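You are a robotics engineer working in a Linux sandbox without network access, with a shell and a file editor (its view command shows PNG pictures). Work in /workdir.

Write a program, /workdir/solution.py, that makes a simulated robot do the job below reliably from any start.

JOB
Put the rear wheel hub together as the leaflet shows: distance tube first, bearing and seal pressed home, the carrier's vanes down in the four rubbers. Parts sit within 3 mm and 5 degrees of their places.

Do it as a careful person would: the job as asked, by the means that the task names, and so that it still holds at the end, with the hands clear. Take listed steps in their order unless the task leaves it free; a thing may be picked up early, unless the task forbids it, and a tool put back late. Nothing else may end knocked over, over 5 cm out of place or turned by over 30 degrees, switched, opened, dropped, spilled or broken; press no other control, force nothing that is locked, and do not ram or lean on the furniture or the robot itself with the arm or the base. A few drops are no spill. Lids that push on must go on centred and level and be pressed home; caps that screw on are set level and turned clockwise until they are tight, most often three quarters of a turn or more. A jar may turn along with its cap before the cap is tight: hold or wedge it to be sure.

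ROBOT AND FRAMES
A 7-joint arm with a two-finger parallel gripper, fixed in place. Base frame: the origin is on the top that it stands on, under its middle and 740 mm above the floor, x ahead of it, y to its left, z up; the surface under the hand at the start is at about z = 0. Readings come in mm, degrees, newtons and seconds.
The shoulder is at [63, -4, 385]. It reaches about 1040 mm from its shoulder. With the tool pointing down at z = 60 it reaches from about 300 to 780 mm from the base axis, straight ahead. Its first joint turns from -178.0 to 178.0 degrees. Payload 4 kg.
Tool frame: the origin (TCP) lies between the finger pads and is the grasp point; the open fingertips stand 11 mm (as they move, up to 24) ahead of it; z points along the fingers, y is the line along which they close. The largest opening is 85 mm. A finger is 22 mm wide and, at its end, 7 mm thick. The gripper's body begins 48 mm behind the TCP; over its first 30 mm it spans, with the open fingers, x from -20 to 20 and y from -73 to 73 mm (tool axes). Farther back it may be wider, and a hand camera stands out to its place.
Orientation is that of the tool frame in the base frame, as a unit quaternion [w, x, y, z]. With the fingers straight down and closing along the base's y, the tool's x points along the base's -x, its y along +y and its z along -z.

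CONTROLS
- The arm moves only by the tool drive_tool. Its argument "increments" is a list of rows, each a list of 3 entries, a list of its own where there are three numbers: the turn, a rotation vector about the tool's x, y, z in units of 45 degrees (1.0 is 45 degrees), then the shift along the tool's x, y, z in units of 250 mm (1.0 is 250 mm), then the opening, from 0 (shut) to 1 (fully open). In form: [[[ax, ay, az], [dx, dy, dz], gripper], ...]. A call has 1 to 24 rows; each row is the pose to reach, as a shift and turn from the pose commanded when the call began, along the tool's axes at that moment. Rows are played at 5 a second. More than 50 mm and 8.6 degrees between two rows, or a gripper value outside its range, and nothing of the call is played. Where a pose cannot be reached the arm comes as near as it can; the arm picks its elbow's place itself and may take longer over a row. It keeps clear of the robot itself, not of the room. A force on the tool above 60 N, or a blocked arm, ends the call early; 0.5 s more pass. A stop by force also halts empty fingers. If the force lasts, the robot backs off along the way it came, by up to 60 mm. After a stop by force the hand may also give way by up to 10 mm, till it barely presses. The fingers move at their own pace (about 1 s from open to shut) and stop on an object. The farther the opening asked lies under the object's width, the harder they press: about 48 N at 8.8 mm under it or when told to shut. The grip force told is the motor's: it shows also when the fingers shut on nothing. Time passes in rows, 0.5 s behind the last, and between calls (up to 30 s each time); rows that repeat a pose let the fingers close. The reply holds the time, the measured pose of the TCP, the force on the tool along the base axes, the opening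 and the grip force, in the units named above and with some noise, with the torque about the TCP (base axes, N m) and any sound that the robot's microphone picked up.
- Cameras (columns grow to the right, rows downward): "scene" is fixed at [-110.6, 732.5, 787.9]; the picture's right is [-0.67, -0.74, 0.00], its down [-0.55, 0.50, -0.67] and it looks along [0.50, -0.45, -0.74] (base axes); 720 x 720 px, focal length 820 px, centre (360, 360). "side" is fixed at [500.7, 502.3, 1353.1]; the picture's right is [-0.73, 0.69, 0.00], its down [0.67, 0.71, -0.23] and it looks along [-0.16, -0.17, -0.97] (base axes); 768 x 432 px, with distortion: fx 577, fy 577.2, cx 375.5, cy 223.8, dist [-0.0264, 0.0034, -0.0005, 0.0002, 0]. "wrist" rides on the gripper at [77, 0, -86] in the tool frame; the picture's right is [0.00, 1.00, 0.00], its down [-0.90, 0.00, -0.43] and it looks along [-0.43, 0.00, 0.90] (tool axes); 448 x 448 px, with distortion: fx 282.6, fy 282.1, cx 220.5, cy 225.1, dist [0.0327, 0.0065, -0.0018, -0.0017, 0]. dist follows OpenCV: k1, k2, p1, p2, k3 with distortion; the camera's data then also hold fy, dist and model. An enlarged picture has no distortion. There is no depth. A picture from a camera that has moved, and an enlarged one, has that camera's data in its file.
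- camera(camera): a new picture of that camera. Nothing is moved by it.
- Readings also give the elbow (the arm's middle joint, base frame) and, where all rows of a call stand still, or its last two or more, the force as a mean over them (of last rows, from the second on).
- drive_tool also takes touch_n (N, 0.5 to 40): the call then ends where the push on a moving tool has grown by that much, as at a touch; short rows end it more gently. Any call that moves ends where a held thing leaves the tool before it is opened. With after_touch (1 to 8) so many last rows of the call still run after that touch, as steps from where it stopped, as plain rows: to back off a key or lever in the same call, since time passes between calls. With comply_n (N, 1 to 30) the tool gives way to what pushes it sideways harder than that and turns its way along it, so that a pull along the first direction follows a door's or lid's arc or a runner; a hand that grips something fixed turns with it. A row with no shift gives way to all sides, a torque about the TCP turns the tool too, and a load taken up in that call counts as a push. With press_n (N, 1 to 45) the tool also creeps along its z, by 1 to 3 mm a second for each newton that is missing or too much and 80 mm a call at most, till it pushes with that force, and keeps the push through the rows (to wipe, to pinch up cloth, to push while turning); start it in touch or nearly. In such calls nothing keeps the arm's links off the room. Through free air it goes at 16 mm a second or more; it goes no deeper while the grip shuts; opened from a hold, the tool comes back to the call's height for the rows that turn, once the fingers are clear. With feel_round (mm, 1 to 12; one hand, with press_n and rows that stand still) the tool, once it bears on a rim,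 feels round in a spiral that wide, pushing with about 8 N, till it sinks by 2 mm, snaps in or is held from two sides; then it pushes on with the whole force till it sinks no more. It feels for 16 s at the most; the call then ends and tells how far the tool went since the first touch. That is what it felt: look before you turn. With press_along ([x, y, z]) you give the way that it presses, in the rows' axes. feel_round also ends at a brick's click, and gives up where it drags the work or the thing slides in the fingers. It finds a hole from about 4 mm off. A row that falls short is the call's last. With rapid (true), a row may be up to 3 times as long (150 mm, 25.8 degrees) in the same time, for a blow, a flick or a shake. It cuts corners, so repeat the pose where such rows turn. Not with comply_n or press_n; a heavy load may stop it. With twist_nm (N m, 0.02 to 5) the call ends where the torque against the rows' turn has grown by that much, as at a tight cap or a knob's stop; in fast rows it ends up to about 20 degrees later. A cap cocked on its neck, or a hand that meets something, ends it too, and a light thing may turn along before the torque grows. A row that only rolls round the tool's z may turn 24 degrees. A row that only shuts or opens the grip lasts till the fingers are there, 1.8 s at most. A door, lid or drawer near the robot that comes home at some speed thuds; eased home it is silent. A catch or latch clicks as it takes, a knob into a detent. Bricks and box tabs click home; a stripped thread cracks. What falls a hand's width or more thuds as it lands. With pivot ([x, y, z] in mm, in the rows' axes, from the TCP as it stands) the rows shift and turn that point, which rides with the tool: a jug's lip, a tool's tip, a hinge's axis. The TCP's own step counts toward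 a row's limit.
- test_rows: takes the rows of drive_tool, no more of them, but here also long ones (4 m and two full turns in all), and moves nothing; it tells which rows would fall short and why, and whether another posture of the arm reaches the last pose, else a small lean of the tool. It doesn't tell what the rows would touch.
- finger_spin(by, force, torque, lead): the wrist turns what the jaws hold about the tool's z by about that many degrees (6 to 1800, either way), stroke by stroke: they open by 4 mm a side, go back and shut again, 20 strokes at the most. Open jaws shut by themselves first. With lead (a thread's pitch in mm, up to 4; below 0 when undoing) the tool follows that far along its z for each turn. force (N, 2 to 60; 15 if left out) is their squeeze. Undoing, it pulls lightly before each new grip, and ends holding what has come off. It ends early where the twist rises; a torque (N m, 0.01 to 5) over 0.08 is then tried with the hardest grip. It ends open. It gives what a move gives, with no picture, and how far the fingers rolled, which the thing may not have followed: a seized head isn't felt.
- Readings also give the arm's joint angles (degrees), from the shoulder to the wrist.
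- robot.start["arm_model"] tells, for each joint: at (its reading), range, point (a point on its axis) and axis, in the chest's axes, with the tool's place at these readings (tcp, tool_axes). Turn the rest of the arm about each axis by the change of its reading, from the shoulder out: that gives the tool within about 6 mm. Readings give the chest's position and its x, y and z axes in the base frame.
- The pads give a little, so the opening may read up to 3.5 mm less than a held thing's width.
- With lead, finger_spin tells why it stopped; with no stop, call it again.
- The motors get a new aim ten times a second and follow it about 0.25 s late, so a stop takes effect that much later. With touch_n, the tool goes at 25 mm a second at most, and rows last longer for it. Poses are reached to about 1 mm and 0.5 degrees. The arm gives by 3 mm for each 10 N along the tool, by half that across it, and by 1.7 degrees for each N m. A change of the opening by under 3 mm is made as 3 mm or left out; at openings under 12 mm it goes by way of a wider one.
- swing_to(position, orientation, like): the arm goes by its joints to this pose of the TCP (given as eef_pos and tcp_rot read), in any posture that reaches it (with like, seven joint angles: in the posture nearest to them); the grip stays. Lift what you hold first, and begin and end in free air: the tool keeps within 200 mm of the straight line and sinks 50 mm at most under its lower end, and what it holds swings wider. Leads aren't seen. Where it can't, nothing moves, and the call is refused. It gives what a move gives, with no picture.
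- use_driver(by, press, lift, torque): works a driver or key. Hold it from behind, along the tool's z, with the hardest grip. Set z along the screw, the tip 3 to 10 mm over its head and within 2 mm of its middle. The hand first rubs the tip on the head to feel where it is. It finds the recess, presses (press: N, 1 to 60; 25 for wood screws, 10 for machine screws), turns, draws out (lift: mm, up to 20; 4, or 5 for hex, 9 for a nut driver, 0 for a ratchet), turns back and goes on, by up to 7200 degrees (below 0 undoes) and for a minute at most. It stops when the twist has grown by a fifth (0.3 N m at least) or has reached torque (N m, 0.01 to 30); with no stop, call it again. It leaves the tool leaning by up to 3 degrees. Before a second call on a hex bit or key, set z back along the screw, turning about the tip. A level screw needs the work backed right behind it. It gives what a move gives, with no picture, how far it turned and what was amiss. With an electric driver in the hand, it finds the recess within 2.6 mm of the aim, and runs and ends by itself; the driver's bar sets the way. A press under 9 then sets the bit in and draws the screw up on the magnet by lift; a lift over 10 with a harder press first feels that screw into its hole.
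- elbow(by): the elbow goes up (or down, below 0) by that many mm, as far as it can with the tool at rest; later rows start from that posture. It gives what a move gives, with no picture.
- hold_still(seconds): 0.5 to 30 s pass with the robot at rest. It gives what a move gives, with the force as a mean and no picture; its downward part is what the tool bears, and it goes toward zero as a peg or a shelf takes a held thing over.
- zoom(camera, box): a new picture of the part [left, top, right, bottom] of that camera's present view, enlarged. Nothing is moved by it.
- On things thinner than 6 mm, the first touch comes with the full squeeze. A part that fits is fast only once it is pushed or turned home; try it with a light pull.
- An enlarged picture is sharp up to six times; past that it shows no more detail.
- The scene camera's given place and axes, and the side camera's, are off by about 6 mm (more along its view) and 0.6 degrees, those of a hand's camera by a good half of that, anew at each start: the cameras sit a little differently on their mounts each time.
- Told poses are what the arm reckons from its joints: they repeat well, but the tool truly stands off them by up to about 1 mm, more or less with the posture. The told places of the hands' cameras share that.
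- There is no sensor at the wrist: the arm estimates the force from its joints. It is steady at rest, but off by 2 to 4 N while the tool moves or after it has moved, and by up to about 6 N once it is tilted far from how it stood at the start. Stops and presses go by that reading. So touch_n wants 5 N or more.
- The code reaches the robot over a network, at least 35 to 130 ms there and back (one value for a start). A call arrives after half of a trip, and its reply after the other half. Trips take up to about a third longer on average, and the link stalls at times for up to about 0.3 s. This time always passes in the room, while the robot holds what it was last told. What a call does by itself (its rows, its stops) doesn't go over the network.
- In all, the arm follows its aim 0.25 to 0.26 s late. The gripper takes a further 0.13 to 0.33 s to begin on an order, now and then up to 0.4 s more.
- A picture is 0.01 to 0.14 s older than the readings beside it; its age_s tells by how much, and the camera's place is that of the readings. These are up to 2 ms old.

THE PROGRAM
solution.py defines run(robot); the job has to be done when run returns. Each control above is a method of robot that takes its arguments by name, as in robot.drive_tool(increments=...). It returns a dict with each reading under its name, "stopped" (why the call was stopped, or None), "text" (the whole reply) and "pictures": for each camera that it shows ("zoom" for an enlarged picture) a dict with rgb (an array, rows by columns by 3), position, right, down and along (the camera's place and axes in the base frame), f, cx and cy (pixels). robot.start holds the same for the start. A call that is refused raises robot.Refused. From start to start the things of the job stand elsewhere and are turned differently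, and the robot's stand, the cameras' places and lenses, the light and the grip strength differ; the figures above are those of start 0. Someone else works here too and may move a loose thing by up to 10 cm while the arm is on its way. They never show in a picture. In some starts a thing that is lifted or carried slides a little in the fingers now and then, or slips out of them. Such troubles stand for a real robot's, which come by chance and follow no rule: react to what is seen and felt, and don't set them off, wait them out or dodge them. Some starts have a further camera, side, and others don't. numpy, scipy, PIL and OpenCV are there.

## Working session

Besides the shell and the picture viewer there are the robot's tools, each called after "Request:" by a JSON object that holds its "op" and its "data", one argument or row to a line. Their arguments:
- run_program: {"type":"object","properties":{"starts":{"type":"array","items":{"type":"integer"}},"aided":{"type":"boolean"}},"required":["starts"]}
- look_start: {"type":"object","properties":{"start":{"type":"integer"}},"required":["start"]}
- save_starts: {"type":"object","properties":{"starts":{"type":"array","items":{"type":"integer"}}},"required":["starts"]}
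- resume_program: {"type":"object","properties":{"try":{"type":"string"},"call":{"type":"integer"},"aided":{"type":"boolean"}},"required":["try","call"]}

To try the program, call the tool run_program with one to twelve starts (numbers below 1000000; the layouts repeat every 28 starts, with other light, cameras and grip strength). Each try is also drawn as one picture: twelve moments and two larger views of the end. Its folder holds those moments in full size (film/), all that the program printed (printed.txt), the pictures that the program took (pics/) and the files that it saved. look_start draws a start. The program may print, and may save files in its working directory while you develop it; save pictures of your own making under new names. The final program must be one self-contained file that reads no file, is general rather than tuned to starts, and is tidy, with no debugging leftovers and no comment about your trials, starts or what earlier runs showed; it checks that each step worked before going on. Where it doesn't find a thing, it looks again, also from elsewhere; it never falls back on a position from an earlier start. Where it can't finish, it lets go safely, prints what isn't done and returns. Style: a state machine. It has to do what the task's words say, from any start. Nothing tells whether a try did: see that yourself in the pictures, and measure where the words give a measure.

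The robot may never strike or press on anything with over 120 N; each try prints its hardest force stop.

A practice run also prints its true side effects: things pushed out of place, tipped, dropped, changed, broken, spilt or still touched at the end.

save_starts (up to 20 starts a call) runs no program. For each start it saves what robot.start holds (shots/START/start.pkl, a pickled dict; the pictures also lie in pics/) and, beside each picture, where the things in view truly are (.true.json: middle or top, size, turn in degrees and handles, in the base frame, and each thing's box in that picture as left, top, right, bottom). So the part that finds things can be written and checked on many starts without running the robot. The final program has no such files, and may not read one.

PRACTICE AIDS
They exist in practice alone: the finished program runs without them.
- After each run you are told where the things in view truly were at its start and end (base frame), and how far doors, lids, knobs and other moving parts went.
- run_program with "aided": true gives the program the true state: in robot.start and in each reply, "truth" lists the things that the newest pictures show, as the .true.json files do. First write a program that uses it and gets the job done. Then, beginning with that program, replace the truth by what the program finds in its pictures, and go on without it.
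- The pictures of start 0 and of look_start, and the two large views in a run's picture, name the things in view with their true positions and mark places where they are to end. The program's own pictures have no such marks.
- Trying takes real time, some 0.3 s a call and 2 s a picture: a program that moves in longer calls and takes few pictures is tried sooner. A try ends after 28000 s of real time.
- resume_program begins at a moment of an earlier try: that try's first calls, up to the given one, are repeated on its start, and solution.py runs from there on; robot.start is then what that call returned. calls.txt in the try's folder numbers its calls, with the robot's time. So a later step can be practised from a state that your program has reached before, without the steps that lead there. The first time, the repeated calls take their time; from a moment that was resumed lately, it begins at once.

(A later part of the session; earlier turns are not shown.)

```bash
cd /workdir && cat src/a8_bench.py src/z_dev.py
```

```text
# ---------------------------------------------------------------- keeping track of the bench

SPOTTING_ORDER = (CARRIER, RUBBER, SEAL, COLLAR, BEARING, TUBE)
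WORKING_RADIUS = 600.0      # the job's parts lie this near to the hub
PLAN_HALF = 90              # how far round the hub's axis strays are looked for
QUARTERS = ((0, 0), (0, 1), (1, 0), (1, 1))
# Spin, TCP height, pitch and the hub's x and y in the tool frame.
CALIBRATION_VIEWS = ((0, 200, 0, 0, 0), (0, 125, 0, 0, 0), (90, 125, 0, 0, 0), (90, 190, 0, 45, 50),
                     (-90, 190, 0, 45, -50), (-90, 125, 0, 0, 0), (0, 150, -22, 0, 0))


class Bench:
    """What is known of the hub and of the loose parts, and the looks that find it out."""

    def __init__(self, arm, eyes):
        self.arm, self.eyes = arm, eyes
        self.shape = HUB
        self.hub = upright([*arm.pose[:2, 3], HUB.height])  # its x points into a pocket
        self.wood = {}
        self.leads = []         # likely places of loose parts, as (score, part, pose)
        self.trodden = [self.hub[:2, 3]]    # places where the bench is known to be
        self.fallen = {}        # kinds of part that may have fallen over, and near where
        self.views = []
        self.tidy = None        # the hub from above, when nothing lay astray on it

    @property
    def top(self):
        """The hub's pose at the height of its present top."""
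        return raised(self.hub, self.shape.height - HUB.height)

    def look_from(self, target, slant, size, sides=None):
        self.arm.travel(viewpoint(self.arm, target[:3, 3], slant, self.trodden, sides))
        return self.eyes.wrist(target[:3, 3], size)

    def stations(self):
        """Places to look from: the hub, then a ring round it."""
        outwards = heading(self.hub[:3, 3] - SHOULDER)
        ring = [shifted(self.hub, 270 * unit(outwards + turn)) for turn in range(30, 390, 60)]
        return [self.hub] + [place for place in ring if apart(place, pose_of(SHOULDER)) > 200
                             and abs(heading(place[:3, 3] - SHOULDER)) < LEFTMOST]

    # The hub

    def find_hub(self, shapes):
        """Spots the hub in either camera and confirms it from close by."""
        for station in [None] + self.stations():
            views = [] if station is None else [self.look_from(station, 15, 700)]
            for view in [self.eyes.scene()] + views:
                found = spot(view, wood_tint(view), shapes, self.hub[:3, 3], 800)
                for _, self.shape, lead in [find for find in found if find[0] > 0.3][:2]:
                    if self.confirm_hub(lead):
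                        return
        raise Setback("the hub is nowhere to be seen")

    def confirm_hub(self, lead):
        self.trodden.append(lead[:2, 3])
        view = self.look_from(lead, 20, 420)
        wood = wood_tint(view)
        for score, _, top in spot(view, wood, [self.shape], lead[:3, 3], 140)[:1]:
            if score > 0.3:
                self.hub = pose_of([*top[:2, 3], HUB.height], self.hub[:3, :3])
                self.wood.setdefault("wrist", wood)
                return True
        return False

    def calibrate_cameras(self):
        """Finds the wrist camera's true mount from views of the hub, then the scene camera's shift."""
        views, hubs = [], []
        outwards = heading(self.hub[:3, 3] - SHOULDER)
        for spin, height, pitch, x, y in CALIBRATION_VIEWS:
            rotation = pointing_down(outwards + spin, pitch)
            tool = pose_of([*self.hub[:2, 3], height] - rotation @ [x, y, 0], rotation)
            if self.arm.strain(tool) < 10:
                self.arm.travel(tool, 125 if views else SAFE_HEIGHT)
                views.append(self.eyes.wrist(self.hub[:3, 3], 150))
                hub, score = fit_hub_freely(views[-1], self.hub)
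                if score < 0.4:
                    raise Setback("the hub is not where it was")
                hubs.append(hub)
        mount, middle = calibrate(views, hubs, self.eyes.told_mount)
        self.hub = upright(middle)
        for view in views:
            view.eye = view.tool @ mount
        if len(views) < 4 or max(apart(fit_standing(view, HUB, self.hub, 3)[0], self.hub)
                                 for view in views) > 0.9:
            raise Setback("the views of the hub do not agree")
        self.eyes.mount = mount

    def refit_hub(self, view, slack, guide=None):
        """Updates the hub's pose from a close view of its top, or of a part that sits in it.

        Tells whether the hub is in the view.
        """
        guide = guide or self.shape
        pose, score = fit_standing(view, guide, raised(self.hub, guide.home - HUB.height), slack)
        if score < 0.36:
            return False
        if guide is HUB:
            turned, score = fit_turn(view, RIBS, pose)
            if score > 0.4:
                pose = turned
        self.hub = raised(pose, HUB.height - guide.home)
        return True

    def view_hub(self, shapes):
        """A view straight down on the hub, wherever it stands and whichever shape it has now."""
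        for _ in range(2):
            view = self.look_from(self.top, 0, 190)
            for self.shape in shapes:
                if self.refit_hub(view, 8):
                    return view
            self.find_hub(shapes)
        raise Setback("the hub cannot be made out")

    def seats(self, part):
        """The poses that a part may have in the finished hub."""
        turns = range(0, 360, 90 if part in (RUBBER, CARRIER) else 15)
        offset = pose_of([POCKET_RADIUS * (part is RUBBER), 0, part.home - HUB.height])
        return [self.hub @ upright([0, 0, 0], turn) @ offset for turn in turns]

    def filled_pockets(self, view):
        """Which pockets look dark from above, beside the hub's rim."""
        def light(pose, points):
            return np.median(sample(view.logs.mean(axis=2), view.project(apply(pose, points))[None]))

        rim = light(self.hub, ring_outline(59.5, 0)[:, 0])
        lobe = ring_outline(6, 0, (1, 17))[:, 0]
        return {index for index, seat in enumerate(self.seats(RUBBER))
                if max(light(seat, lobe), light(seat, lobe * [1, -1, 1])) < rim - 0.8}

    def shows_in_hub(self, view, part):
        """Whether a round part shows on the hub's axis, at about its height."""
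        seat = self.seats(part)[0]
        pose, score = fit_standing(view, part, seat, 2)
        return score > (0.56 if part is CARRIER else 0.68) and apart(pose, seat) < 2.5

    def plan_of(self, view):
        """A view from above, redrawn in the hub's own axes at 1 mm a pixel, and what is clear."""
        points = level_grid([0, 0], PLAN_HALF, 1, 0)
        pixels = view.project(apply(self.top, points))
        return (sample(blurred(view.logs, 0.9), pixels),
                (sample(view.clear, pixels) > 0.9) & (np.linalg.norm(points, axis=2) < PLAN_HALF))

    def stray_in(self, view):
        """What has come to lie on the hub: its middle, the heading across it and its width."""
        (now, clear), (before, clear_before) = self.plan_of(view), self.tidy
        now -= np.median((now - before)[clear & clear_before], axis=0)
        near = np.ones((3, 3))
        change = np.maximum(now - cv2.dilate(before, near), cv2.erode(before, near) - now)
        mask = ((change.max(axis=2) > 0.25) & clear & clear_before).astype(np.uint8)
        for step, size in ((cv2.MORPH_OPEN, 2), (cv2.MORPH_CLOSE, 9)):
            mask = cv2.morphologyEx(mask, step, np.ones((size, size)))
        contours = cv2.findContours(mask, cv2.RETR_EXTERNAL, cv2.CHAIN_APPROX_SIMPLE)[0]
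        for contour in sorted(contours, key=cv2.contourArea)[-1:]:
            middle, (length, width), turn = cv2.minAreaRect(contour)
            middle = np.subtract(middle, PLAN_HALF)
            if cv2.contourArea(contour) > 130 and np.linalg.norm(middle) < HUB.radius:
                across = heading(self.hub[:, 0]) + turn + 90 * (width < length)
                return apply(self.top, [*middle, 0]), across, min(length, width)
        return None

    # The loose parts

    def note(self, view, camera, middle, half):
        """Adds what a view shows to the leads, and returns those finds, best first."""
        clear = view.clear.copy()
        view.hide_part(self.shape, self.top)
        view.hide(box_corners(*PLATE))
        found = spot(view, self.wood[camera], SPOTTING_ORDER, middle[:3, 3], half, self.fallen)
        view.clear = clear
        found = [find for find in found if find[0] > 0.24
                 and HUB.radius < apart(find[2], self.hub) < WORKING_RADIUS]
        self.trodden += [pose[:2, 3] for score, _, pose in found if score > 0.62 and stands(pose)
                         and outside(pose[:, 3], self.trodden) > 1]
        found = [find for find in found if outside(find[2][:, 3], self.trodden) < STRAY + 50]
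        self.leads += found
        return sorted(found, key=lambda find: -find[0])

    def survey(self, station):
        """Looks over the bench with both cameras."""
        self.note(self.look_from(station, 15, 700), "wrist", station, 400)
        view = self.eyes.scene()
        wood = self.wood.setdefault("scene", wood_tint(view))
        for score, _, top in spot(view, wood, [self.shape], self.hub[:3, 3], 50)[:1]:
            self.eyes.scene_shift += (score > 0.35) * (self.top - top)[:3, 3]
        for quarter in QUARTERS:
            self.note(self.eyes.scene(quarter), "scene", self.hub, WORKING_RADIUS)
            if station is not self.hub:
                self.note(self.eyes.wrist(quarter), "wrist", station, 400)

    def forget(self, place, part=None):
        self.leads = [lead for lead in self.leads
                      if apart(lead[2], place) > 30 or part not in (None, lead[1])]

    def fit(self, view, part, guess, slack):
        """Fits a part by its edges, or a fallen round one by its patch of colour."""
        if part is RUBBER or stands(guess):
            return fit_standing(view, part, guess, slack)
        tip = 90 if lean_of(guess) > 45 else 180
        fits = [(pose, score) for score, pose in spot_blobs(
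                    view, colours(view, self.wood["wrist"]), part, tip)
                if np.linalg.norm(middle_of(part, pose) - middle_of(part, guess)) < slack + 3]
        return max(fits, key=lambda fit: fit[1], default=(guess, 0))

    def measure(self, part, guess, slack):
        """A resting part's exact pose as seen from where the hand is, and its score."""
        view = self.eyes.wrist(middle_of(part, guess), max(2 * part.radius, part.height) + 50)
        pose, score = self.fit(view, part, guess, slack)
        if part is CARRIER:
            pose, nuts = fit_turn(view, NUTS, pose)
            score = min(score + 0.15, nuts + 0.1)
        return pose, score

    def confirm(self, part, lead, sides):
        """The exact pose of the part at a lead, or None if it is not there."""
        self.views = [self.look_from(lead, CAMERA_SLANT, 340, sides)]
        guesses = [pose for _, kind, pose in self.note(self.views[0], "wrist", lead, 165)
                   if kind is part and np.linalg.norm(
                       middle_of(part, pose) - middle_of(part, lead)) < 35]
        fits = sorted((self.measure(part, guess, 6) for guess in guesses[:4]),
                      key=lambda fit: -fit[1])
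        for pose, score in fits:
            if score > 0.55 and stands(pose) and not (part is RUBBER and part in self.fallen):
                return pose
        fits = [(pose, score) for pose, score in fits if score > 0.3]
        return self.confirm_fallen(part, lead, fits) if fits and part in self.fallen else None

    def confirm_fallen(self, part, lead, fits):
        """Decides by a second view how a part lies: for a rubber along its slot, else from above."""
        middle = pose_of(middle_of(part, fits[0][0]))
        clear_side = heading((self.views[0].eye - middle)[:, 3])
        along_slot = [side for side in heading(fits[0][0][:, 1]) + np.array([-90, 90])
                      if abs(wrap(side - clear_side)) < 110]
        view = (self.look_from(middle, CAMERA_SLANT, 120, along_slot) if part is RUBBER
                else self.look_from(middle, 0, 120))
        refits = [(*self.fit(view, part, pose, 4), score) for pose, score in fits]
        pose, *scores = max(refits, key=lambda refit: sum(refit[1:]))
        if np.mean(scores) < (0.55 if part is RUBBER else 0.4):
            return None
        if part is RUBBER:
            return with_bridge_placed(view, pose)
        # On its edge a round part looks alike from both sides; the lead tells how it was set down.
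        reversed_ = lean_of(pose) > 45 and pose[:3, 2] @ lead[:3, 2] < 0
        return turned_over(part, pose) if reversed_ else pose

    def find(self, part):
        """Follows the leads to a part, surveying the bench when they run out; gives its pose or None.

        A good lead that comes up again gets a second look, from the hub's side.
        """
        followed = []

        def looks_at(pose):
            return sum(apart(pose, other) < 30 for other in followed)

        for station in [None, *self.fallen.get(part, ()), *self.stations()]:
            if station is not None:
                self.survey(station)
            for _ in range(4):
                leads = [(score - apart(pose, self.hub) / 3000, pose)
                         for score, kind, pose in self.leads
                         if kind is part and looks_at(pose) <= (score > 0.5)]
                if not leads:
                    break
                _, lead = max(leads, key=lambda lead: lead[0])
                hub_side = heading((self.hub - lead)[:, 3]) + np.array([0, -30, 30])
                self.forget(lead, part)
                pose = self.confirm(part, lead, hub_side if looks_at(lead) else None)
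                if pose is not None:
                    self.trodden += [pose[:2, 3]] * int(stands(pose))
                    return pose
                followed.append(lead)
        self.fallen.setdefault(part, [])
        return None

    def room_round(self, part, pose):
        """The free room round a part that has just been found; a fallen one needs more."""
        if stands(pose):
            self.views.append(self.look_from(pose, 0, 380))
        else:
            along = 90 * unit(next(grips_of(part, pose))[0].yaw)
            self.views += [self.look_from(shifted(pose, side * along), 0, 700) for side in (-1, 1)]
        return FreeSpace(self.views, self.wood["wrist"], pose[:3, 3], 180 if stands(pose) else 290,
                         self.shape, self.top, without=(part, pose))

    def room_to_park(self, part, pose):
        """The free room round the hub, and the places in it for a part, as (point, room)."""
        between = shifted(self.hub, 150 * unit(heading((pose - self.hub)[:, 3])))
        views = self.views + [self.look_from(target, 0, 700) for target in (between, self.hub)]
        space = FreeSpace(views, self.wood["wrist"], self.hub[:3, 3], 450, self.shape, self.top,
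                          without=(part, pose))
        points = level_grid(self.hub[:3, 3], 300, 25, 0).reshape(-1, 3)
        points = points[[outside(point, self.trodden) < 10 for point in points]]
        room = np.minimum(space.seen_gaps(points), space.solid_gaps(points) - 15) - part.radius
        return space, [(points[index], room[index])
                       for index in np.argsort(-room) if room[index] > 10]




# ================= development only
import pickle, time, traceback
from PIL import Image
np.set_printoptions(suppress=True, linewidth=200, precision=1)
DEV = dict(clock=0, truth=[], n=0, log=open('log.txt', 'w'), views=[], ids={})
def L(*a):
    print('%6.1f' % DEV['clock'], *a, file=DEV['log'], flush=True)
def P(p): return '%s y%.1f l%.1f' % (p[:3, 3], heading(p[:, 0]), lean_of(p))
def _truth(part, pose):
    T = [t for t in DEV['truth'] if t['name'].split()[-1] == part.name.split()[-1]]
    if not T: return ''
    c = apply(pose, [0, 0, -part.height / 2])
    t = min(T, key=lambda t: np.linalg.norm(c - t['centre']))
    return 'err %s yaw %s tilt %s' % (c - t['centre'], t['yaw'], t['tilt'])
def _save(view, outline, pose, tag):
    im = view.rgb.copy()
    for u in np.int32(np.round(view.project(apply(pose, outline[:, 0])))):
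        if 0 <= u[0] < im.shape[1] and 0 <= u[1] < im.shape[0]: im[u[1], u[0]] = (0, 255, 0)
    DEV['n'] += 1
    Image.fromarray(im).save('f%03d_%s.jpg' % (DEV['n'], tag), quality=92)
    DEV['views'].append(dict(n=DEV['n'], tag=tag, pic=DEV['ids'][id(view.rgb)][0], f=view.focal, c=view.centre, eye=view.eye, tool=view.tool, pose=pose, w=DEV.get('w'), truth=DEV['truth']))
    return 'f%03d' % DEV['n']
def _wrap_fit(name):
    f = globals()[name]
    def g(view, part, pose, *a):
        r = f(view, part, pose, *a)
        if name == 'fit_turn':
            L('   turn %.1f s%.2f' % (heading(r[0][:, 0]), r[1]))
        else:
            L('  ', name, part.name, P(r[0]), 'moved', (r[0] - pose)[:3, 3], 's%.2f' % r[1], _truth(part, r[0]),
              _save(view, outline_of(part, view, r[0]), r[0], name[4:] + '_' + part.name.split()[-1]))
        return r
    globals()[name] = g
for _n in ('fit_standing', 'fit_held', 'fit_turn'): _wrap_fit(_n)
def _wrap(cls, name, show):
    f = getattr(cls, name)
    def g(self, *a, **k):
        r = f(self, *a, **k); L('  ', name, show(self, r, *a)); return r
    g.__name__ = name
    setattr(cls, name, g)
_wrap(Arm, 'lower', lambda s, r, *a: 'left %.1f push %.1f at %s off %s %s' % (r, s.push, s.pose[:3, 3], (s.pose - DEV.get('goal', s.pose))[:2, 3], s.stopped[:30]))
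_drive = Arm.drive
def _dr(self, path, **k):
    r = _drive(self, path, **k); DEV.setdefault('trace', []).append('%s>%s' % ((self.aim - path[-1] * 0)[:3, 3], (self.pose - self.aim)[:3, 3])); return r
Arm.drive = _dr
_settle = Arm.settle
def _se(self, goal, *a, **k):
    DEV['trace'] = []; DEV['goal'] = goal; _settle(self, goal, *a, **k); None
Arm.settle = _se
_wrap(Arm, 'settle', lambda s, r, g, *a: 'res %s %s' % ((g - s.pose)[:3, 3], vector_of(g[:3, :3] @ s.pose[:3, :3].T)))
_wrap(Arm, 'press', lambda s, r, *a: '%s z %.1f push %.1f %s %s' % (a, r, s.push, s.heard[:40].strip(), s.stopped[:60]))
_wrap(Arm, 'grip', lambda s, r, *a: '%s w %.1f f %.0f %s' % (a, s.width, s.squeeze, s.stopped[:60]))
_wrap(Arm, 'travel', lambda s, r, *a: '%s q %s' % (P(s.pose), np.round(s.joints).astype(int)))
_wrap(Bench, 'note', lambda s, r, *a: '%s %s' % (a[1], [(k.name.split()[-1][:4], round(float(c), 2), int(p[0, 3]), int(p[1, 3])) for c, k, p in r[:9]]))
_bfit = Bench.fit
def _bf(self, view, part, guess, slack):
    r = _bfit(self, view, part, guess, slack)
    if not (part is RUBBER or stands(guess)):
        L('   blob', part.name, middle_of(part, r[0]), 'up', r[0][:3, 2], 's%.2f' % r[1], _truth(part, r[0]), _save(view, outline_of(part, view, r[0]), r[0], 'blob_' + part.name.split()[-1]))
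    return r
Bench.fit = _bf
def _pockets(s, r, view):
    light = lambda pose, pts: np.median(sample(view.logs.mean(axis=2), view.project(apply(pose, pts))[None]))
    lobe = ring_outline(6, 0, (1, 17))[:, 0]; rim = light(s.hub, ring_outline(59.5, 0)[:, 0])
    return '%s %s' % (r, [(round(float(light(q, lobe) - rim), 2), round(float(light(q, lobe * [1, -1, 1]) - rim), 2)) for q in s.seats(RUBBER)])
_wrap(Bench, 'filled_pockets', _pockets)
_cg = choose_grasp
def choose_grasp(arm, space, part, pose, *a):
    t0 = time.time(); g = _cg(arm, space, part, pose, *a)
    if g:
        pts = apply(g.tool(part, pose), hand_points(g.opening)); c = space.seen_gaps(pts); low = pts[:, 2] < 65
        L('   grasp yaw %.0f pitch %d tipping %d w %.0f aside %.0f direct %d t%.1f' % (g.yaw, g.pitch, g.tipping, g.width, g.aside, g.direct, time.time() - t0), 'gaps %.0f %.0f solid %.0f' % (c[low].min(initial=99), c[~low].min(initial=99), space.solid_gaps(pts).min()))
    return g
_cp = choose_parking
def choose_parking(arm, space, part, grasp, held, places):
    t0 = time.time(); p = _cp(arm, space, part, grasp, held, places)
    if p is not None:
        tool = p @ inverse(held); pts = apply(tool, hand_points(grasp.opening)); c = space.seen_gaps(pts); low = pts[:, 2] < 65
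        L('   parking', middle_of(part, p), 'up', p[:3, 2], 'of', len(places), 'strain %.1f t%.1f' % (arm.strain(tool), time.time() - t0), 'gaps %.0f %.0f solid %.0f' % (c[low].min(initial=99), c[~low].min(initial=99), space.solid_gaps(pts).min()))
    return p
_wb = with_bridge_placed
def with_bridge_placed(view, pose):
    r = _wb(view, pose)
    own, other = (silhouette_of(view, RUBBER_BODIES, e) for e in (pose, pose @ twist([0, 0, -28, 180, 0, 0])))
    B = [cv2.erode(a & (1 - b), np.ones((5, 5))) > 0 for a, b in ((own, other), (other, own))]
    L('   bridge', None if r is None else r[:3, 2], [(int(b.sum()), round(float(np.median(view.logs[b, 0] - view.logs[b, 2])), 2) if b.any() else 0) for b in B], _truth(RUBBER, pose)[-8:]); return r
def _state(name):
    f = getattr(Job, name)
    def g(self):
        DEV['part'] = self.todo[0].name.split()[-1] if self.todo else ''
        L(name.upper(), self.todo[0].name if self.todo else '', 'call', DEV.get('calls'))
        try: return f(self)
        except self.troubles as e:
            L('!! SETBACK', e); raise
    g.__name__ = name
    setattr(Job, name, g)
for _n, _f in list(vars(Job).items()):
    if callable(_f) and _f.__code__.co_argcount == 1 and _n not in ('run', 'holding', 'open_seats', 'release'): _state(_n)
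try: DROPS
except NameError: DROPS = {}
_carry = Job.carry
def carry(self):
    name = self.part.name.split()[-1]; arm = self.arm
    rng = DEV.setdefault('rng', np.random.default_rng(int(abs(self.bench.hub[0, 3]) * 1000)))
    if self.parking is None and DROPS.get(name) and rng.random() < (0.6 if name == 'rubber' and not SCATTER else 1):
        lean = DROPS[name].pop(0)
        arm.rise(rng.uniform(110, 170))
        try: arm.move(arm.aim @ twist([0, 0, 0, *(lean * unit(rng.choice([90., 270.]) + rng.uniform(-25, 25)))]))
        except Setback: pass
        shut = arm.opening; arm.grip(arm.width + 14); arm.grip(shut); L('   DROPPED', name)
        print('  dropped', name); raise Setback('dropped')
    return _carry(self)
Job.carry = carry
try: SCATTER
except NameError: SCATTER = None
if SCATTER:
    MOST_SETBACKS = 4
    _init, _pg, _conf = Job.__init__, Job.plan_grasp, Bench.confirm
    def init(self, robot):
        _init(self, robot); self.todo = [dict(tube=TUBE, collar=COLLAR, seal=SEAL, rubber=RUBBER, bearing=BEARING)[n] for n, _ in SCATTER] + [CARRIER]
        DEV['leans'] = [l for _, l in SCATTER]; DEV['others'] = []; arm_drop(self)
    def arm_drop(self):
        DROPS.clear(); DEV['others'] = []; DEV['sure'] = True
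        if DEV['leans']: DROPS[self.part.name.split()[-1]] = [DEV['leans'].pop(0)]
    def next_part(self):
        self.todo.pop(0); self.setbacks = self.parkings = 0; self.bench.fallen = {}; arm_drop(self)
        return self.find_part if self.part is not CARRIER else self.withdraw
    def plan_grasp(self):
        if not any(DROPS.values()) and stands(self.place):
            L('   UP AGAIN', self.part.name, _truth(self.part, self.place)); return next_part(self)
        if any(DROPS.values()): DEV['others'] = [t for t in DEV['all'].values() if np.linalg.norm(t - self.place[:2, 3]) > 15]
        return _pg(self)
    def confirm(self, part, lead, sides):
        if part is RUBBER and not any(DROPS.values()) and any(np.linalg.norm(t - lead[:2, 3]) < 25 for t in DEV['others']): return None
        return _conf(self, part, lead, sides)
    _gu = Job.give_up
    def give_up(self):
        L('   GAVE UP', self.part.name); _gu(self); return next_part(self)
    Job.__init__, Job.plan_grasp, Bench.confirm, Job.give_up = init, plan_grasp, confirm, give_up
try: HUBDROPS
except NameError: HUBDROPS = {}
_align = Job.align
def align(self):
    name = self.part.name.split()[-1]; arm = self.arm
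    rng = DEV.setdefault('rng', np.random.default_rng(int(abs(self.bench.hub[0, 3]) * 1000)))
    if HUBDROPS.get(name) and rng.random() < (0.6 if name == 'rubber' else 1):
        HUBDROPS[name] -= 1
        tool = self.tool_at(self.part.entry + self.part.height + 16)
        tool = shifted(tool, self.bench.hub[:3, 3] * [1, 1, 0] - (tool @ self.held)[:3, 3] * [1, 1, 0] + 50 * np.sqrt(rng.random()) * unit(rng.uniform(0, 360)))
        arm.travel(raised(tool, rng.uniform(0, 1) * max(205 - tool[2, 3], 0)) @ twist([0, 0, 0, 0, 0, rng.uniform(-40, 40)]), CARRY_HEIGHT)
        shut = arm.opening; arm.grip(arm.width + 10); arm.lift(25); arm.grip(shut); L('   DROPPED over hub', name)
        raise Setback('dropped')
    return _align(self)
Job.align = align
_si = Bench.stray_in
def stray_in(self, view):
    r = _si(self, view)
    now, before = self.plan_of(view)[0], self.tidy[0]
    if np.abs(now - before).max() > 0:
        im = np.hstack([np.exp(before) - 6, np.exp(now) - 6]).clip(0, 255).astype(np.uint8)
        if r is not None:
            m = apply(inverse(self.top), r[0])[:2] + PLAN_HALF + [2 * PLAN_HALF + 1, 0]; d = unit(r[1] - heading(self.hub[:, 0]))[:2] * r[2] / 2
            cv2.line(im, np.int32(m - d), np.int32(m + d), (0, 255, 0))
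        DEV['n'] += 1; Image.fromarray(im).save('f%03d_stray.png' % DEV['n']); pickle.dump((self.plan_of(view), self.tidy), open('f%03d_stray.pkl' % DEV['n'], 'wb'))
        L('   stray', r, 'f%03d' % DEV['n'], [(t['name'].split()[-1], np.array(t['centre']) - self.hub[:3, 3] * [1, 1, 0], t['tilt']) for t in DEV['truth'] if t['name'].split()[-1] == DEV.get('part')][:4])
    return r
Bench.stray_in = stray_in
try: SKIP
except NameError: SKIP = 0
if SKIP:
    _init0 = Job.__init__
    def init0(self, robot):
        _init0(self, robot); self.todo = self.todo[SKIP:]; self.calibrated = SKIP > 6
    Job.__init__ = init0
class Spy:
    def __init__(self, robot): self._r = robot
    def __getattr__(self, name):
        f = getattr(self._r, name)
        if name in ('start', 'Refused'): return f
        def g(**k):
            r = f(**k); DEV['clock'] = r.get('clock', DEV['clock']); DEV['calls'] = DEV.get('calls', 0) + 1; DEV['w'] = r.get('grip_width') or DEV.get('w', 85)
            if name in ('zoom', 'camera'):
                DEV['truth'] = r.get('truth') or []; DEV['pics'] = DEV.get('pics', 0) + 1
                for t in DEV['truth']:
                    if 'rubber' in t['name']: DEV.setdefault('all', {})[tuple(t['centre'][:2])] = np.array(t['centre'][:2])
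                for p in r['pictures'].values(): DEV['ids'][id(p['rgb'])] = (DEV['pics'], p['rgb'])
            h = r.get('text', '').partition('heard:')[2].strip()
            if 'short' in r.get('text', ''): L('   ~ SHORT', r['text'][r['text'].find('short') - 80:][:260].replace('\n', ' '), np.round(r['joint angles']).astype(int))
            if h or (r.get('stopped') and 'touch_n' not in k): L('   ~', name, 'heard', h[:50], 'stop', r.get('stopped'), 'w', r.get('grip_width'), r.get('eef_pos'))
            return r
        return g
_print = print
def print(*a, **k):
    if 'file' in k or not str(a[0]).startswith(('The ', 'Setback in', '  dropped')) or 'put together' in str(a[0]): _print(*a, **k)
def run(robot):
    t0 = time.time()
    try: Job(Spy(robot)).run()
    except Exception: L(traceback.format_exc()); print(traceback.format_exc()[-700:])
    print('clock %.0f calls %d pics %d real %.0f' % (DEV['clock'], DEV['calls'], DEV['pics'], time.time() - t0))
    pickle.dump(DEV['views'], open('views.pkl', 'wb'))
```

```bash
cd /workdir && cat src/a4_view.py src/a5_fit.py src/a6_find.py
```

```text
# ---------------------------------------------------------------- pictures

def blurred(image, sigma):
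    return cv2.GaussianBlur(image, (0, 0), sigma)


def sample(image, pixels, blend=cv2.INTER_LINEAR):
    """The image's values at an array of pixel positions with two leading axes."""
    pixels = np.clip(pixels, -99, 9999).astype(np.float32)
    return cv2.remap(image, pixels[..., 0], pixels[..., 1], blend)


def slopes(logs, sigma):
    """Steps in brightness and in warmth, along the columns and along the rows."""
    smooth = blurred(np.dstack([logs.mean(axis=2), logs[..., 2] - logs[..., 0]]), sigma)
    return [2.5 * sigma * np.gradient(smooth, axis=axis) for axis in (1, 0)]


def edge_field(logs, sigma):
    """Per pixel the doubled direction of its edge, of length 0 (none) to 1 (clear)."""
    across, down = slopes(logs, sigma)
    xx, yy, xy = ((a * b).sum(axis=2) for a, b in ((across, across), (down, down), (across, down)))
    return np.dstack([xx - yy, 2 * xy]) / (xx + yy + 0.13 ** 2)[..., None]


class View:
    """A picture without distortion, and where it was taken from."""

    def __init__(self, picture, eye, tool=None):
        self.rgb, self.eye, self.tool = picture["rgb"], eye, tool
        self.focal = picture["f"]
        self.centre = np.array([picture["cx"], picture["cy"]]) - 0.5
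        self.logs = np.log(self.rgb.astype(np.float32) + 6)
        self.clear = np.zeros(self.rgb.shape[:2], np.float32)
        self.clear[3:-3, 3:-3] = 1

    def pixels_of(self, local):
        return self.centre + self.focal * local[..., :2] / np.maximum(local[..., 2:], 1)

    def project(self, points):
        return self.pixels_of(apply(inverse(self.eye), points))

    def point_at(self, pixel, height):
        ray = self.eye[:3, :3] @ np.append((pixel - self.centre) / self.focal, 1)
        return self.eye[:3, 3] + ray * (height - self.eye[2, 3]) / ray[2]

    def scale_at(self, point):
        """Pixels per mm at a point."""
        return self.focal / max(apply(inverse(self.eye), point)[2], 1)

    def hide(self, points):
        """Marks what a convex body covers as not to be looked at."""
        pixels = np.clip(self.project(points), -2e4, 2e4).astype(np.int32)
        cv2.fillConvexPoly(self.clear, cv2.convexHull(pixels), 0)

    def hide_part(self, part, pose):
        for body in bodies_of(part):
            self.hide(apply(pose, body))

    def sees(self, points):
        return sample(self.clear, self.project(points).reshape(1, -1, 2))[0] > 0.9


class Eyes:
    """Takes views with the scene camera and with the wrist camera."""

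    def __init__(self, robot, arm):
        self.robot, self.arm = robot, arm
        self.whole = {name: robot.camera(camera=name)["pictures"][name]
                      for name in ("scene", "wrist")}
        self.told_mount = inverse(arm.pose) @ self.told_eye(self.whole["wrist"])
        self.mount = self.told_mount
        self.scene_shift = np.zeros(3)

    @staticmethod
    def told_eye(picture):
        axes = np.array([picture[key] for key in ("right", "down", "along")], float)
        return pose_of(picture["position"], Rotation.from_matrix(axes.T).as_matrix())

    def zoom(self, camera, eye, point, size):
        """A picture of so many mm round a point. With no size, the point is given in
        shares of the whole picture, and the picture covers a good quarter of that."""
        whole = View(self.whole[camera], eye)
        limit = np.array(whole.rgb.shape[1::-1])
        half, middle = limit.min() / 2 - 0.01, limit / 2
        if size is not None:
            half = np.clip(whole.scale_at(point) * size / 2, half / 6, half)
            middle = whole.project(point)
        elif point is not None:
            half, middle = 0.58 * half, limit * point
        middle = np.clip(middle, half, limit - half)
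        box = [*(middle - half).tolist(), *(middle + half).tolist()]
        return self.robot.zoom(camera=camera, box=box)["pictures"]["zoom"]

    def scene(self, point=None, size=None):
        picture = self.zoom("scene", self.told_eye(self.whole["scene"]), point, size)
        view = View(picture, shifted(self.told_eye(picture), self.scene_shift))
        view.hide(apply(self.arm.pose, hand_points(self.arm.width)))
        return view

    def wrist(self, point=None, size=None):
        picture = self.zoom("wrist", self.arm.pose @ self.mount, point, size)
        # The camera's axes are told with more digits than the tool's quaternion.
        tool = pose_of(self.arm.pose[:3, 3],
                       (self.told_eye(picture) @ inverse(self.told_mount))[:3, :3])
        view = View(picture, tool @ self.mount, tool)
        for box in finger_boxes(self.arm.width):
            view.hide(apply(tool, box_corners(*box)))
        return view


# ---------------------------------------------------------------- fitting outlines to pictures

def nudged(pose, axes, six):
    """The pose after a shift and a turn about its origin, both given in some axes."""
    return pose_of(pose[:3, 3] + axes @ six[:3], rotation_of(axes @ six[3:]) @ pose[:3, :3])


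def search(view, outline, pose, spans, step, axes=np.eye(3)):
    """Tries a grid of nudges (spans: three shifts, three turns); gives the best pose and its score.

    The score is the share of the outline that lies along clear edges of the picture.
    """
    lever = np.linalg.norm(outline[:, 0], axis=1).mean()
    steps = [step] * 3 + [np.degrees(step / lever)] * 3
    grid = box_corners(*(np.arange(-round(span / size), round(span / size) + 1) * size
                         for span, size in zip(spans, steps)))
    field = edge_field(view.logs, max(0.6 * step * view.scale_at(pose[:3, 3]), 0.8))
    field *= view.clear[..., None]
    to_eye = inverse(view.eye)
    rotations = to_eye[:3, :3] @ rotation_of(grid[:, 3:] @ axes.T) @ pose[:3, :3]
    origins = apply(to_eye, pose[:3, 3] + grid[:, :3] @ axes.T)
    local = outline.reshape(-1, 3).astype(np.float32) @ rotations.transpose(0, 2, 1).astype(
        np.float32) + origins[:, None].astype(np.float32)
    pixels = view.pixels_of(local)
    across, down = np.moveaxis(pixels[:, 1::2] - pixels[:, ::2], -1, 0)
    found = sample(field, pixels[:, ::2])
    agreement = (found[..., 0] * (down ** 2 - across ** 2) - found[..., 1] * 2 * across * down) / (
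        across ** 2 + down ** 2 + 1e-12)
    best = agreement.sum(axis=1).argmax()
    pose = nudged(pose, axes, grid[best])
    seen = max(view.sees(apply(pose, outline[:, 0])).sum(), 0.3 * len(outline))
    return pose, agreement[best].sum() / seen


def match(view, outline, pose):
    """Finds the picture's edges right beside an outline: points, pixels and normals per mm."""
    scale = view.scale_at(pose[:3, 3])
    pixels, beside = np.moveaxis(view.project(apply(pose, outline)), 1, 0)
    normals = (beside - pixels) @ [[0, 1], [-1, 0]]
    normals /= np.linalg.norm(normals, axis=1, keepdims=True) + 1e-9
    offsets = np.linspace(-1, 1, 25) * max(0.5 * scale, 1.3)
    probes = pixels[:, None] + normals[:, None] * offsets[:, None]
    across, down = (sample(slope, probes, cv2.INTER_CUBIC)
                    for slope in slopes(view.logs, max(0.13 * scale, 0.7)))
    strength = np.linalg.norm(across * normals[:, None, :1] + down * normals[:, None, 1:], axis=2)
    peak = strength.argmax(axis=1)
    good = ((peak > 0) & (peak < len(offsets) - 1) & (strength.max(axis=1) > 0.07)
            & (sample(view.clear, probes).min(axis=1) > 0.9))
    return outline[good, 0], (pixels + normals * offsets[peak, None])[good], normals[good] / scale


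def solve(views, matches, to_eyes, spreads):
    """Robust least squares for the numbers that lay matched points on their edges.

    to_eyes(numbers) gives the part's pose in each camera; spreads tell how far each
    number is expected to be from zero (0: it is fixed).
    """
    def misses(numbers):
        return np.concatenate([
            ((view.pixels_of(apply(to_eye, points)) - pixels) * normals).sum(axis=1)
            for view, (points, pixels, normals), to_eye in zip(views, matches, to_eyes(numbers))])

    spreads = np.array(spreads, float)
    basis = np.diag(spreads)[spreads > 0]
    values = np.zeros(len(basis))
    for noise in (3, 1, 0.4, 0.2, 0.12, 0.12):
        miss = misses(values @ basis)
        slope = np.stack([misses(values @ basis + 1e-3 * row) - miss for row in basis], 1) / 1e-3
        trust = 25 * len(views) / max(len(miss), 25) / (0.12 ** 2 * (1 + (miss / noise) ** 2))
        values -= np.linalg.solve(slope.T @ (trust[:, None] * slope) + np.eye(len(basis)),
                                  slope.T @ (trust * miss) + values)
    return values @ basis


def refine(view, outline, pose, spreads, axes=np.eye(3)):
    """Polishes a pose that is already within half a millimetre; gives it and its score."""
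    to_eye, start = inverse(view.eye), pose
    for _ in range(2):
        six = solve([view], [match(view, outline, pose)],
                    lambda six: [to_eye @ nudged(start, axes, six)], spreads)
        pose = nudged(start, axes, six)
    return search(view, outline, pose, [0] * 6, 0.25)


def fit_standing(view, part, pose, slack):
    """The pose and score of a part that rests level within slack mm of a guess."""
    turns = part is RUBBER or lean_of(pose) > 45
    step = max(slack / 7, 0.3)
    pose, _ = search(view, outline_of(part, view, pose), pose,
                     [slack, slack, 0, 0, 0, turns * min(3 * slack, 18)], step)
    while step > 0.3:
        slack, step = 1.6 * step, max(step / 3, 0.3)
        pose, _ = search(view, outline_of(part, view, pose), pose,
                         [slack, slack, 0, 0, 0, turns * 2.5 * slack], step)
    return refine(view, outline_of(part, view, pose), pose, [2, 2, 0, 0, 0, turns * 3])


def fit_turn(view, marks, pose):
    """The turn about its axis of a part with marks at every quarter turn, and its score."""
    pose, _ = search(view, marks, pose, [0, 0, 0, 0, 0, 46], 0.9)
    return search(view, marks, pose, [0, 0, 0, 0, 0, 1.5], 0.15)


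def fit_held(view, part, pose):
    """The pose and score of a held part, which may have slid or swivelled between the pads."""
    def outline_at(pose):
        outline = outline_of(part, view, pose)
        if part is RUBBER:
            return outline * [RUBBER_SQUASH, 1, 1]
        return np.concatenate([outline, NUTS if part is CARRIER else flank_of(part, view, pose)])

    axes, turn = view.tool[:3, :3], 2 * (part in (RUBBER, CARRIER))
    steady, _ = search(view, outline_at(pose), pose, [0.8, 0.8, 0, 0, 0, turn], 0.4, axes)
    steady, steady_score = refine(view, outline_at(steady), steady, [2, 2, 0, 0, 0, turn], axes)
    slid, _ = search(view, outline_at(pose), pose, [9, 0, 9, 0, 25, 0], 1.1, axes)
    slid, _ = search(view, outline_at(slid), slid, [2, 0.8, 2.8, 0, 4, 0], 0.4, axes)
    slid, slid_score = refine(view, outline_at(slid), slid, [2, 2, 2, 0.5, 3, turn], axes)
    return (slid, slid_score) if slid_score > steady_score + 0.12 else (steady, steady_score)


def fit_hub_freely(view, hub):
    """The hub's pose and score in a view whose camera is not yet calibrated."""
    outline, axes = rings_of(HUB), view.eye[:3, :3]
    hub, _ = search(view, outline[:len(outline) // 2:2], hub, [10, 10, 12, 0, 0, 0], 1.5, axes)
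    hub, _ = search(view, outline, hub, [1.5, 1.5, 4, 0, 0, 0], 0.4, axes)
    return refine(view, outline, hub, [2, 2, 4, 0.3, 0.3, 0], axes)


def calibrate(views, hubs, told_mount):
    """The wrist camera's true mount, from the hub's pose as fitted in each view."""
    matches = [match(view, rings_of(HUB), hub) for view, hub in zip(views, hubs)]
    middle = np.median([hub[:3, 3] for hub in hubs], axis=0) * [1, 1, 0] + [0, 0, HUB.height]

    def to_eyes(numbers):
        return [inverse(view.tool @ told_mount @ twist(numbers[:6]))
                @ pose_of(middle + numbers[6:], hub[:3, :3]) for view, hub in zip(views, hubs)]

    numbers = solve(views, matches, to_eyes, [5, 5, 8, 0.5, 0.5, 0.4, 10, 10, 0.02])
    return told_mount @ twist(numbers[:6]), middle + numbers[6:]


# ---------------------------------------------------------------- finding things on the bench

def level_grid(middle, half, grain, height):
    """Points of a level rectangle; columns go along x and rows along y."""
    x, y = np.meshgrid(*(at + np.arange(-side, side + grain / 2, grain)
                         for at, side in zip(middle, np.broadcast_to(half, 2))))
    return np.dstack([x, y, np.full_like(x, height)])


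def tints(logs):
    """Green over red and blue over green, as logarithms."""
    return np.diff(blurred(logs, 0.9), axis=2)


def wood_tint(view):
    """The bench's tint in this camera, from the middle of a view of the working area."""
    points = level_grid(view.point_at(np.array(view.clear.shape) / 2, 0), 200, 4, 0)
    found = sample(tints(view.logs), view.project(points)).reshape(-1, 2)[view.sees(points)]
    warmth = found.sum(axis=1)
    return np.median(found[np.abs(warmth - np.percentile(warmth, 35)) < 0.1], axis=0)


def colours(view, wood):
    """Masks of the parts' colours and of the bare bench."""
    green, blue = np.moveaxis(tints(view.logs) - wood, -1, 0)
    light = blurred(view.logs.mean(axis=2), 0.9)
    masks = {"grey": green + blue > 0.33,
             "red": (green < -0.2) & (blue - green > 0.27),
             "gold": (blue < -0.33) & (green > -0.3)}
    plain = ~(masks["grey"] | masks["red"] | masks["gold"])
    dark = np.percentile(light[plain] if plain.any() else light, 75) - light
    masks["black"] = (dark > 0.3) & (dark + 1.5 * (green + blue) > 0.8)
    masks["wood"] = plain & ~masks["black"]
    return {name: (mask * view.clear).astype(np.float32) for name, mask in masks.items()}


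def spot_round(view, masks, part, middle, half):
    """Likely places of a round part, as (score, pose), by its rings and its colour."""
    grain = 2.0 if part.radius > 30 else 0.8
    points = level_grid(middle, half, 20, part.height).reshape(-1, 3)
    points = points[view.sees(points)]
    if len(points) < 4:
        return []
    middle = (points.max(axis=0) + points.min(axis=0)) / 2
    points = level_grid(middle, np.ptp(points[:, :2], axis=0) / 2 + 30, grain, part.height)
    pixels = view.project(points)
    soft = max(0.45 * grain * view.scale_at(middle), 0.4)
    field = edge_field(sample(blurred(view.logs, soft), pixels), 0.8)
    field *= sample(view.clear, pixels)[..., None]
    offsets = level_grid([0, 0], grain * round((part.radius + 18) / grain), grain, 0)
    radius, angle = np.linalg.norm(offsets, axis=2), np.arctan2(offsets[..., 1], offsets[..., 0])

    def mean_over(image, weights, turn=1.0):
        return cv2.filter2D(image, -1, (turn * weights / weights.sum()).astype(np.float32),
                            borderType=cv2.BORDER_CONSTANT)

    def share(colour, inner, outer):
        return mean_over(sample(masks[colour], pixels), (radius >= inner) & (radius <= outer))

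    rings = sum(np.exp(-((radius - ring) / (0.7 * grain)) ** 2) / ring
                for ring, z in part.rings if z == 0)
    score = (mean_over(field[..., 0], rings, np.cos(2 * angle))
             + mean_over(field[..., 1], rings, np.sin(2 * angle))).clip(0)
    score *= share(part.colour, *part.face)
    score *= (share("wood", part.radius + 6, part.radius + 18) / 0.45).clip(0.3, 1)
    peaks = (score == cv2.dilate(score, np.ones((15, 15)))) & (score > 0.15)
    return [(score[at], upright(points[at])) for at in zip(*np.nonzero(peaks))]


def silhouette_of(view, bodies, pose):
    mask = np.zeros(view.clear.shape, np.uint8)
    for hull in hulls_of(view, bodies, pose):
        cv2.fillConvexPoly(mask, np.round(hull * 16).astype(np.int32), 1, shift=4)
    return mask


def blobs_of(view, masks, colour):
    """The patches of a colour that have bare bench round a good part of them."""
    scale = view.scale_at(view.point_at(np.array(view.clear.shape) / 2, 0))
    speck, gap, border = (np.ones((2 * int(reach * scale) + 1,) * 2) for reach in (1.2, 2.6, 8))
    mask = (masks[colour] > (masks["black"] if colour == "grey" else 0)).astype(np.uint8)
    if colour in ("black", "grey"):
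        mask = cv2.morphologyEx(mask, cv2.MORPH_OPEN, speck)
    mask = cv2.morphologyEx(mask, cv2.MORPH_CLOSE, gap)
    for contour in cv2.findContours(mask, cv2.RETR_EXTERNAL, cv2.CHAIN_APPROX_SIMPLE)[0]:
        if 100 < cv2.contourArea(contour) / scale ** 2 < 9000:
            blob = cv2.drawContours(np.zeros_like(mask), [contour], 0, 1, cv2.FILLED)
            if masks["wood"][cv2.dilate(blob, border) > blob].mean() > 0.25:
                yield blob


def overlap_of(blob, drawn, reach):
    """The best overlap of a silhouette with the piece of a blob round it, and the shift to it."""
    rim = cv2.dilate(drawn, np.ones((2 * reach + 1,) * 2)) - drawn
    (left, top, wide, high), (x, y, width, height) = cv2.boundingRect(blob), cv2.boundingRect(rim)
    piece = np.pad(blob[top:top + high, left:left + wide], ((height // 2,) * 2, (width // 2,) * 2))
    inside, beside = (cv2.matchTemplate(piece, mask[y:y + height, x:x + width], cv2.TM_CCORR)
                      for mask in (drawn, rim))
    _, best, _, at = cv2.minMaxLoc(inside / (cv2.countNonZero(drawn) + beside))
    return best, np.array([left - width // 2 - x, top - height // 2 - y]) + at


def spot_blobs(view, masks, part, tip, crowded=False):
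    """Likely poses of a part that is tipped so far, as (score, pose), by colour and shape.

    Where it is crowded, the part may be only a piece of a blob.
    """
    found, area = [], cv2.countNonZero
    bodies = [TUBE_SHEEN] if part is TUBE else bodies_of(part)
    for blob in blobs_of(view, masks, part.colour):
        pixel = np.argwhere(blob).mean(axis=0)[::-1]
        place, trials = view.point_at(pixel, 12), []
        for yaw in range(0, 360, 10):
            pose = upright([0, 0, 0], yaw) @ twist([0, 0, 0, 0, tip, 0])
            pose = shifted(pose, to_rest(part, pose, place))
            drawn = silhouette_of(view, bodies, pose)
            share = area(drawn) / area(blob)
            if (0.2 if crowded else 0.6) < share < 1.8:
                overlap, shift = overlap_of(blob, drawn, int(8 * view.scale_at(place)) + 1)
                trials.append(((2.5 * overlap - 1.5) * min(share + 0.3, 1),
                               shifted(pose, view.point_at(pixel + shift, 12) - place)))
        found += sorted(trials, key=lambda trial: trial[0])[-1:]
    return found


def turned_over(part, pose):
    return pose @ twist([0, 0, -part.height, 180, 0, 0])


def with_bridge_placed(view, pose):
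    """A rubber's pose or that of its twin turned over, from a view along its slot.

    Where the bridge is not, the warm colour of the bench shows through.
    """
    poses = pose, turned_over(RUBBER, pose)
    own, other = (silhouette_of(view, RUBBER_BODIES, each) for each in poses)
    bridges = [view.logs[cv2.erode(mask, np.ones((5, 5))) * view.clear > 0]
               for mask in (own & (1 - other), other & (1 - own))]
    if min(map(len, bridges)) < 6 * view.scale_at(pose[:3, 3]) ** 2:
        return None
    return poses[np.argmin([np.median(logs[:, 0] - logs[:, 2]) for logs in bridges])]


def spot(view, wood, parts, middle, half, fallen=()):
    """Likely poses of these parts round a point, as (score, part, pose).

    What a clear find covers is ruled out for the parts after it. The kinds
    in fallen are also looked for in the ways that they can lie.
    """
    masks, found = colours(view, wood), []
    free = view.clear.copy()

    def is_open(part, pose):
        point = middle_of(part, pose) if lean_of(pose) > 45 else pose[:3, 3]
        return (np.abs(point - middle)[:2].max() < half
                and sample(free, view.project(point[None, None]))[0, 0] > 0.5)

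    for part in parts:
        crowded = part is RUBBER and part in fallen
        places = (spot_blobs(view, masks, part, 0, crowded) if part is RUBBER
                  else spot_round(view, masks, part, middle, half))
        # A rubber that lies upside down has the shape of a standing one.
        found += [(score, part, pose) for tip in part.tips * (part in fallen)
                  if (part, tip) != (RUBBER, 180)
                  for score, pose in spot_blobs(view, masks, part, tip, crowded)
                  if is_open(part, pose)]
        for score, pose in sorted(places, key=lambda place: -place[0]):
            if is_open(part, pose):
                found.append((score, part, pose))
                if score > 0.4:
                    free[silhouette_of(view, bodies_of(part), pose) > 0] = 0
    return found
```

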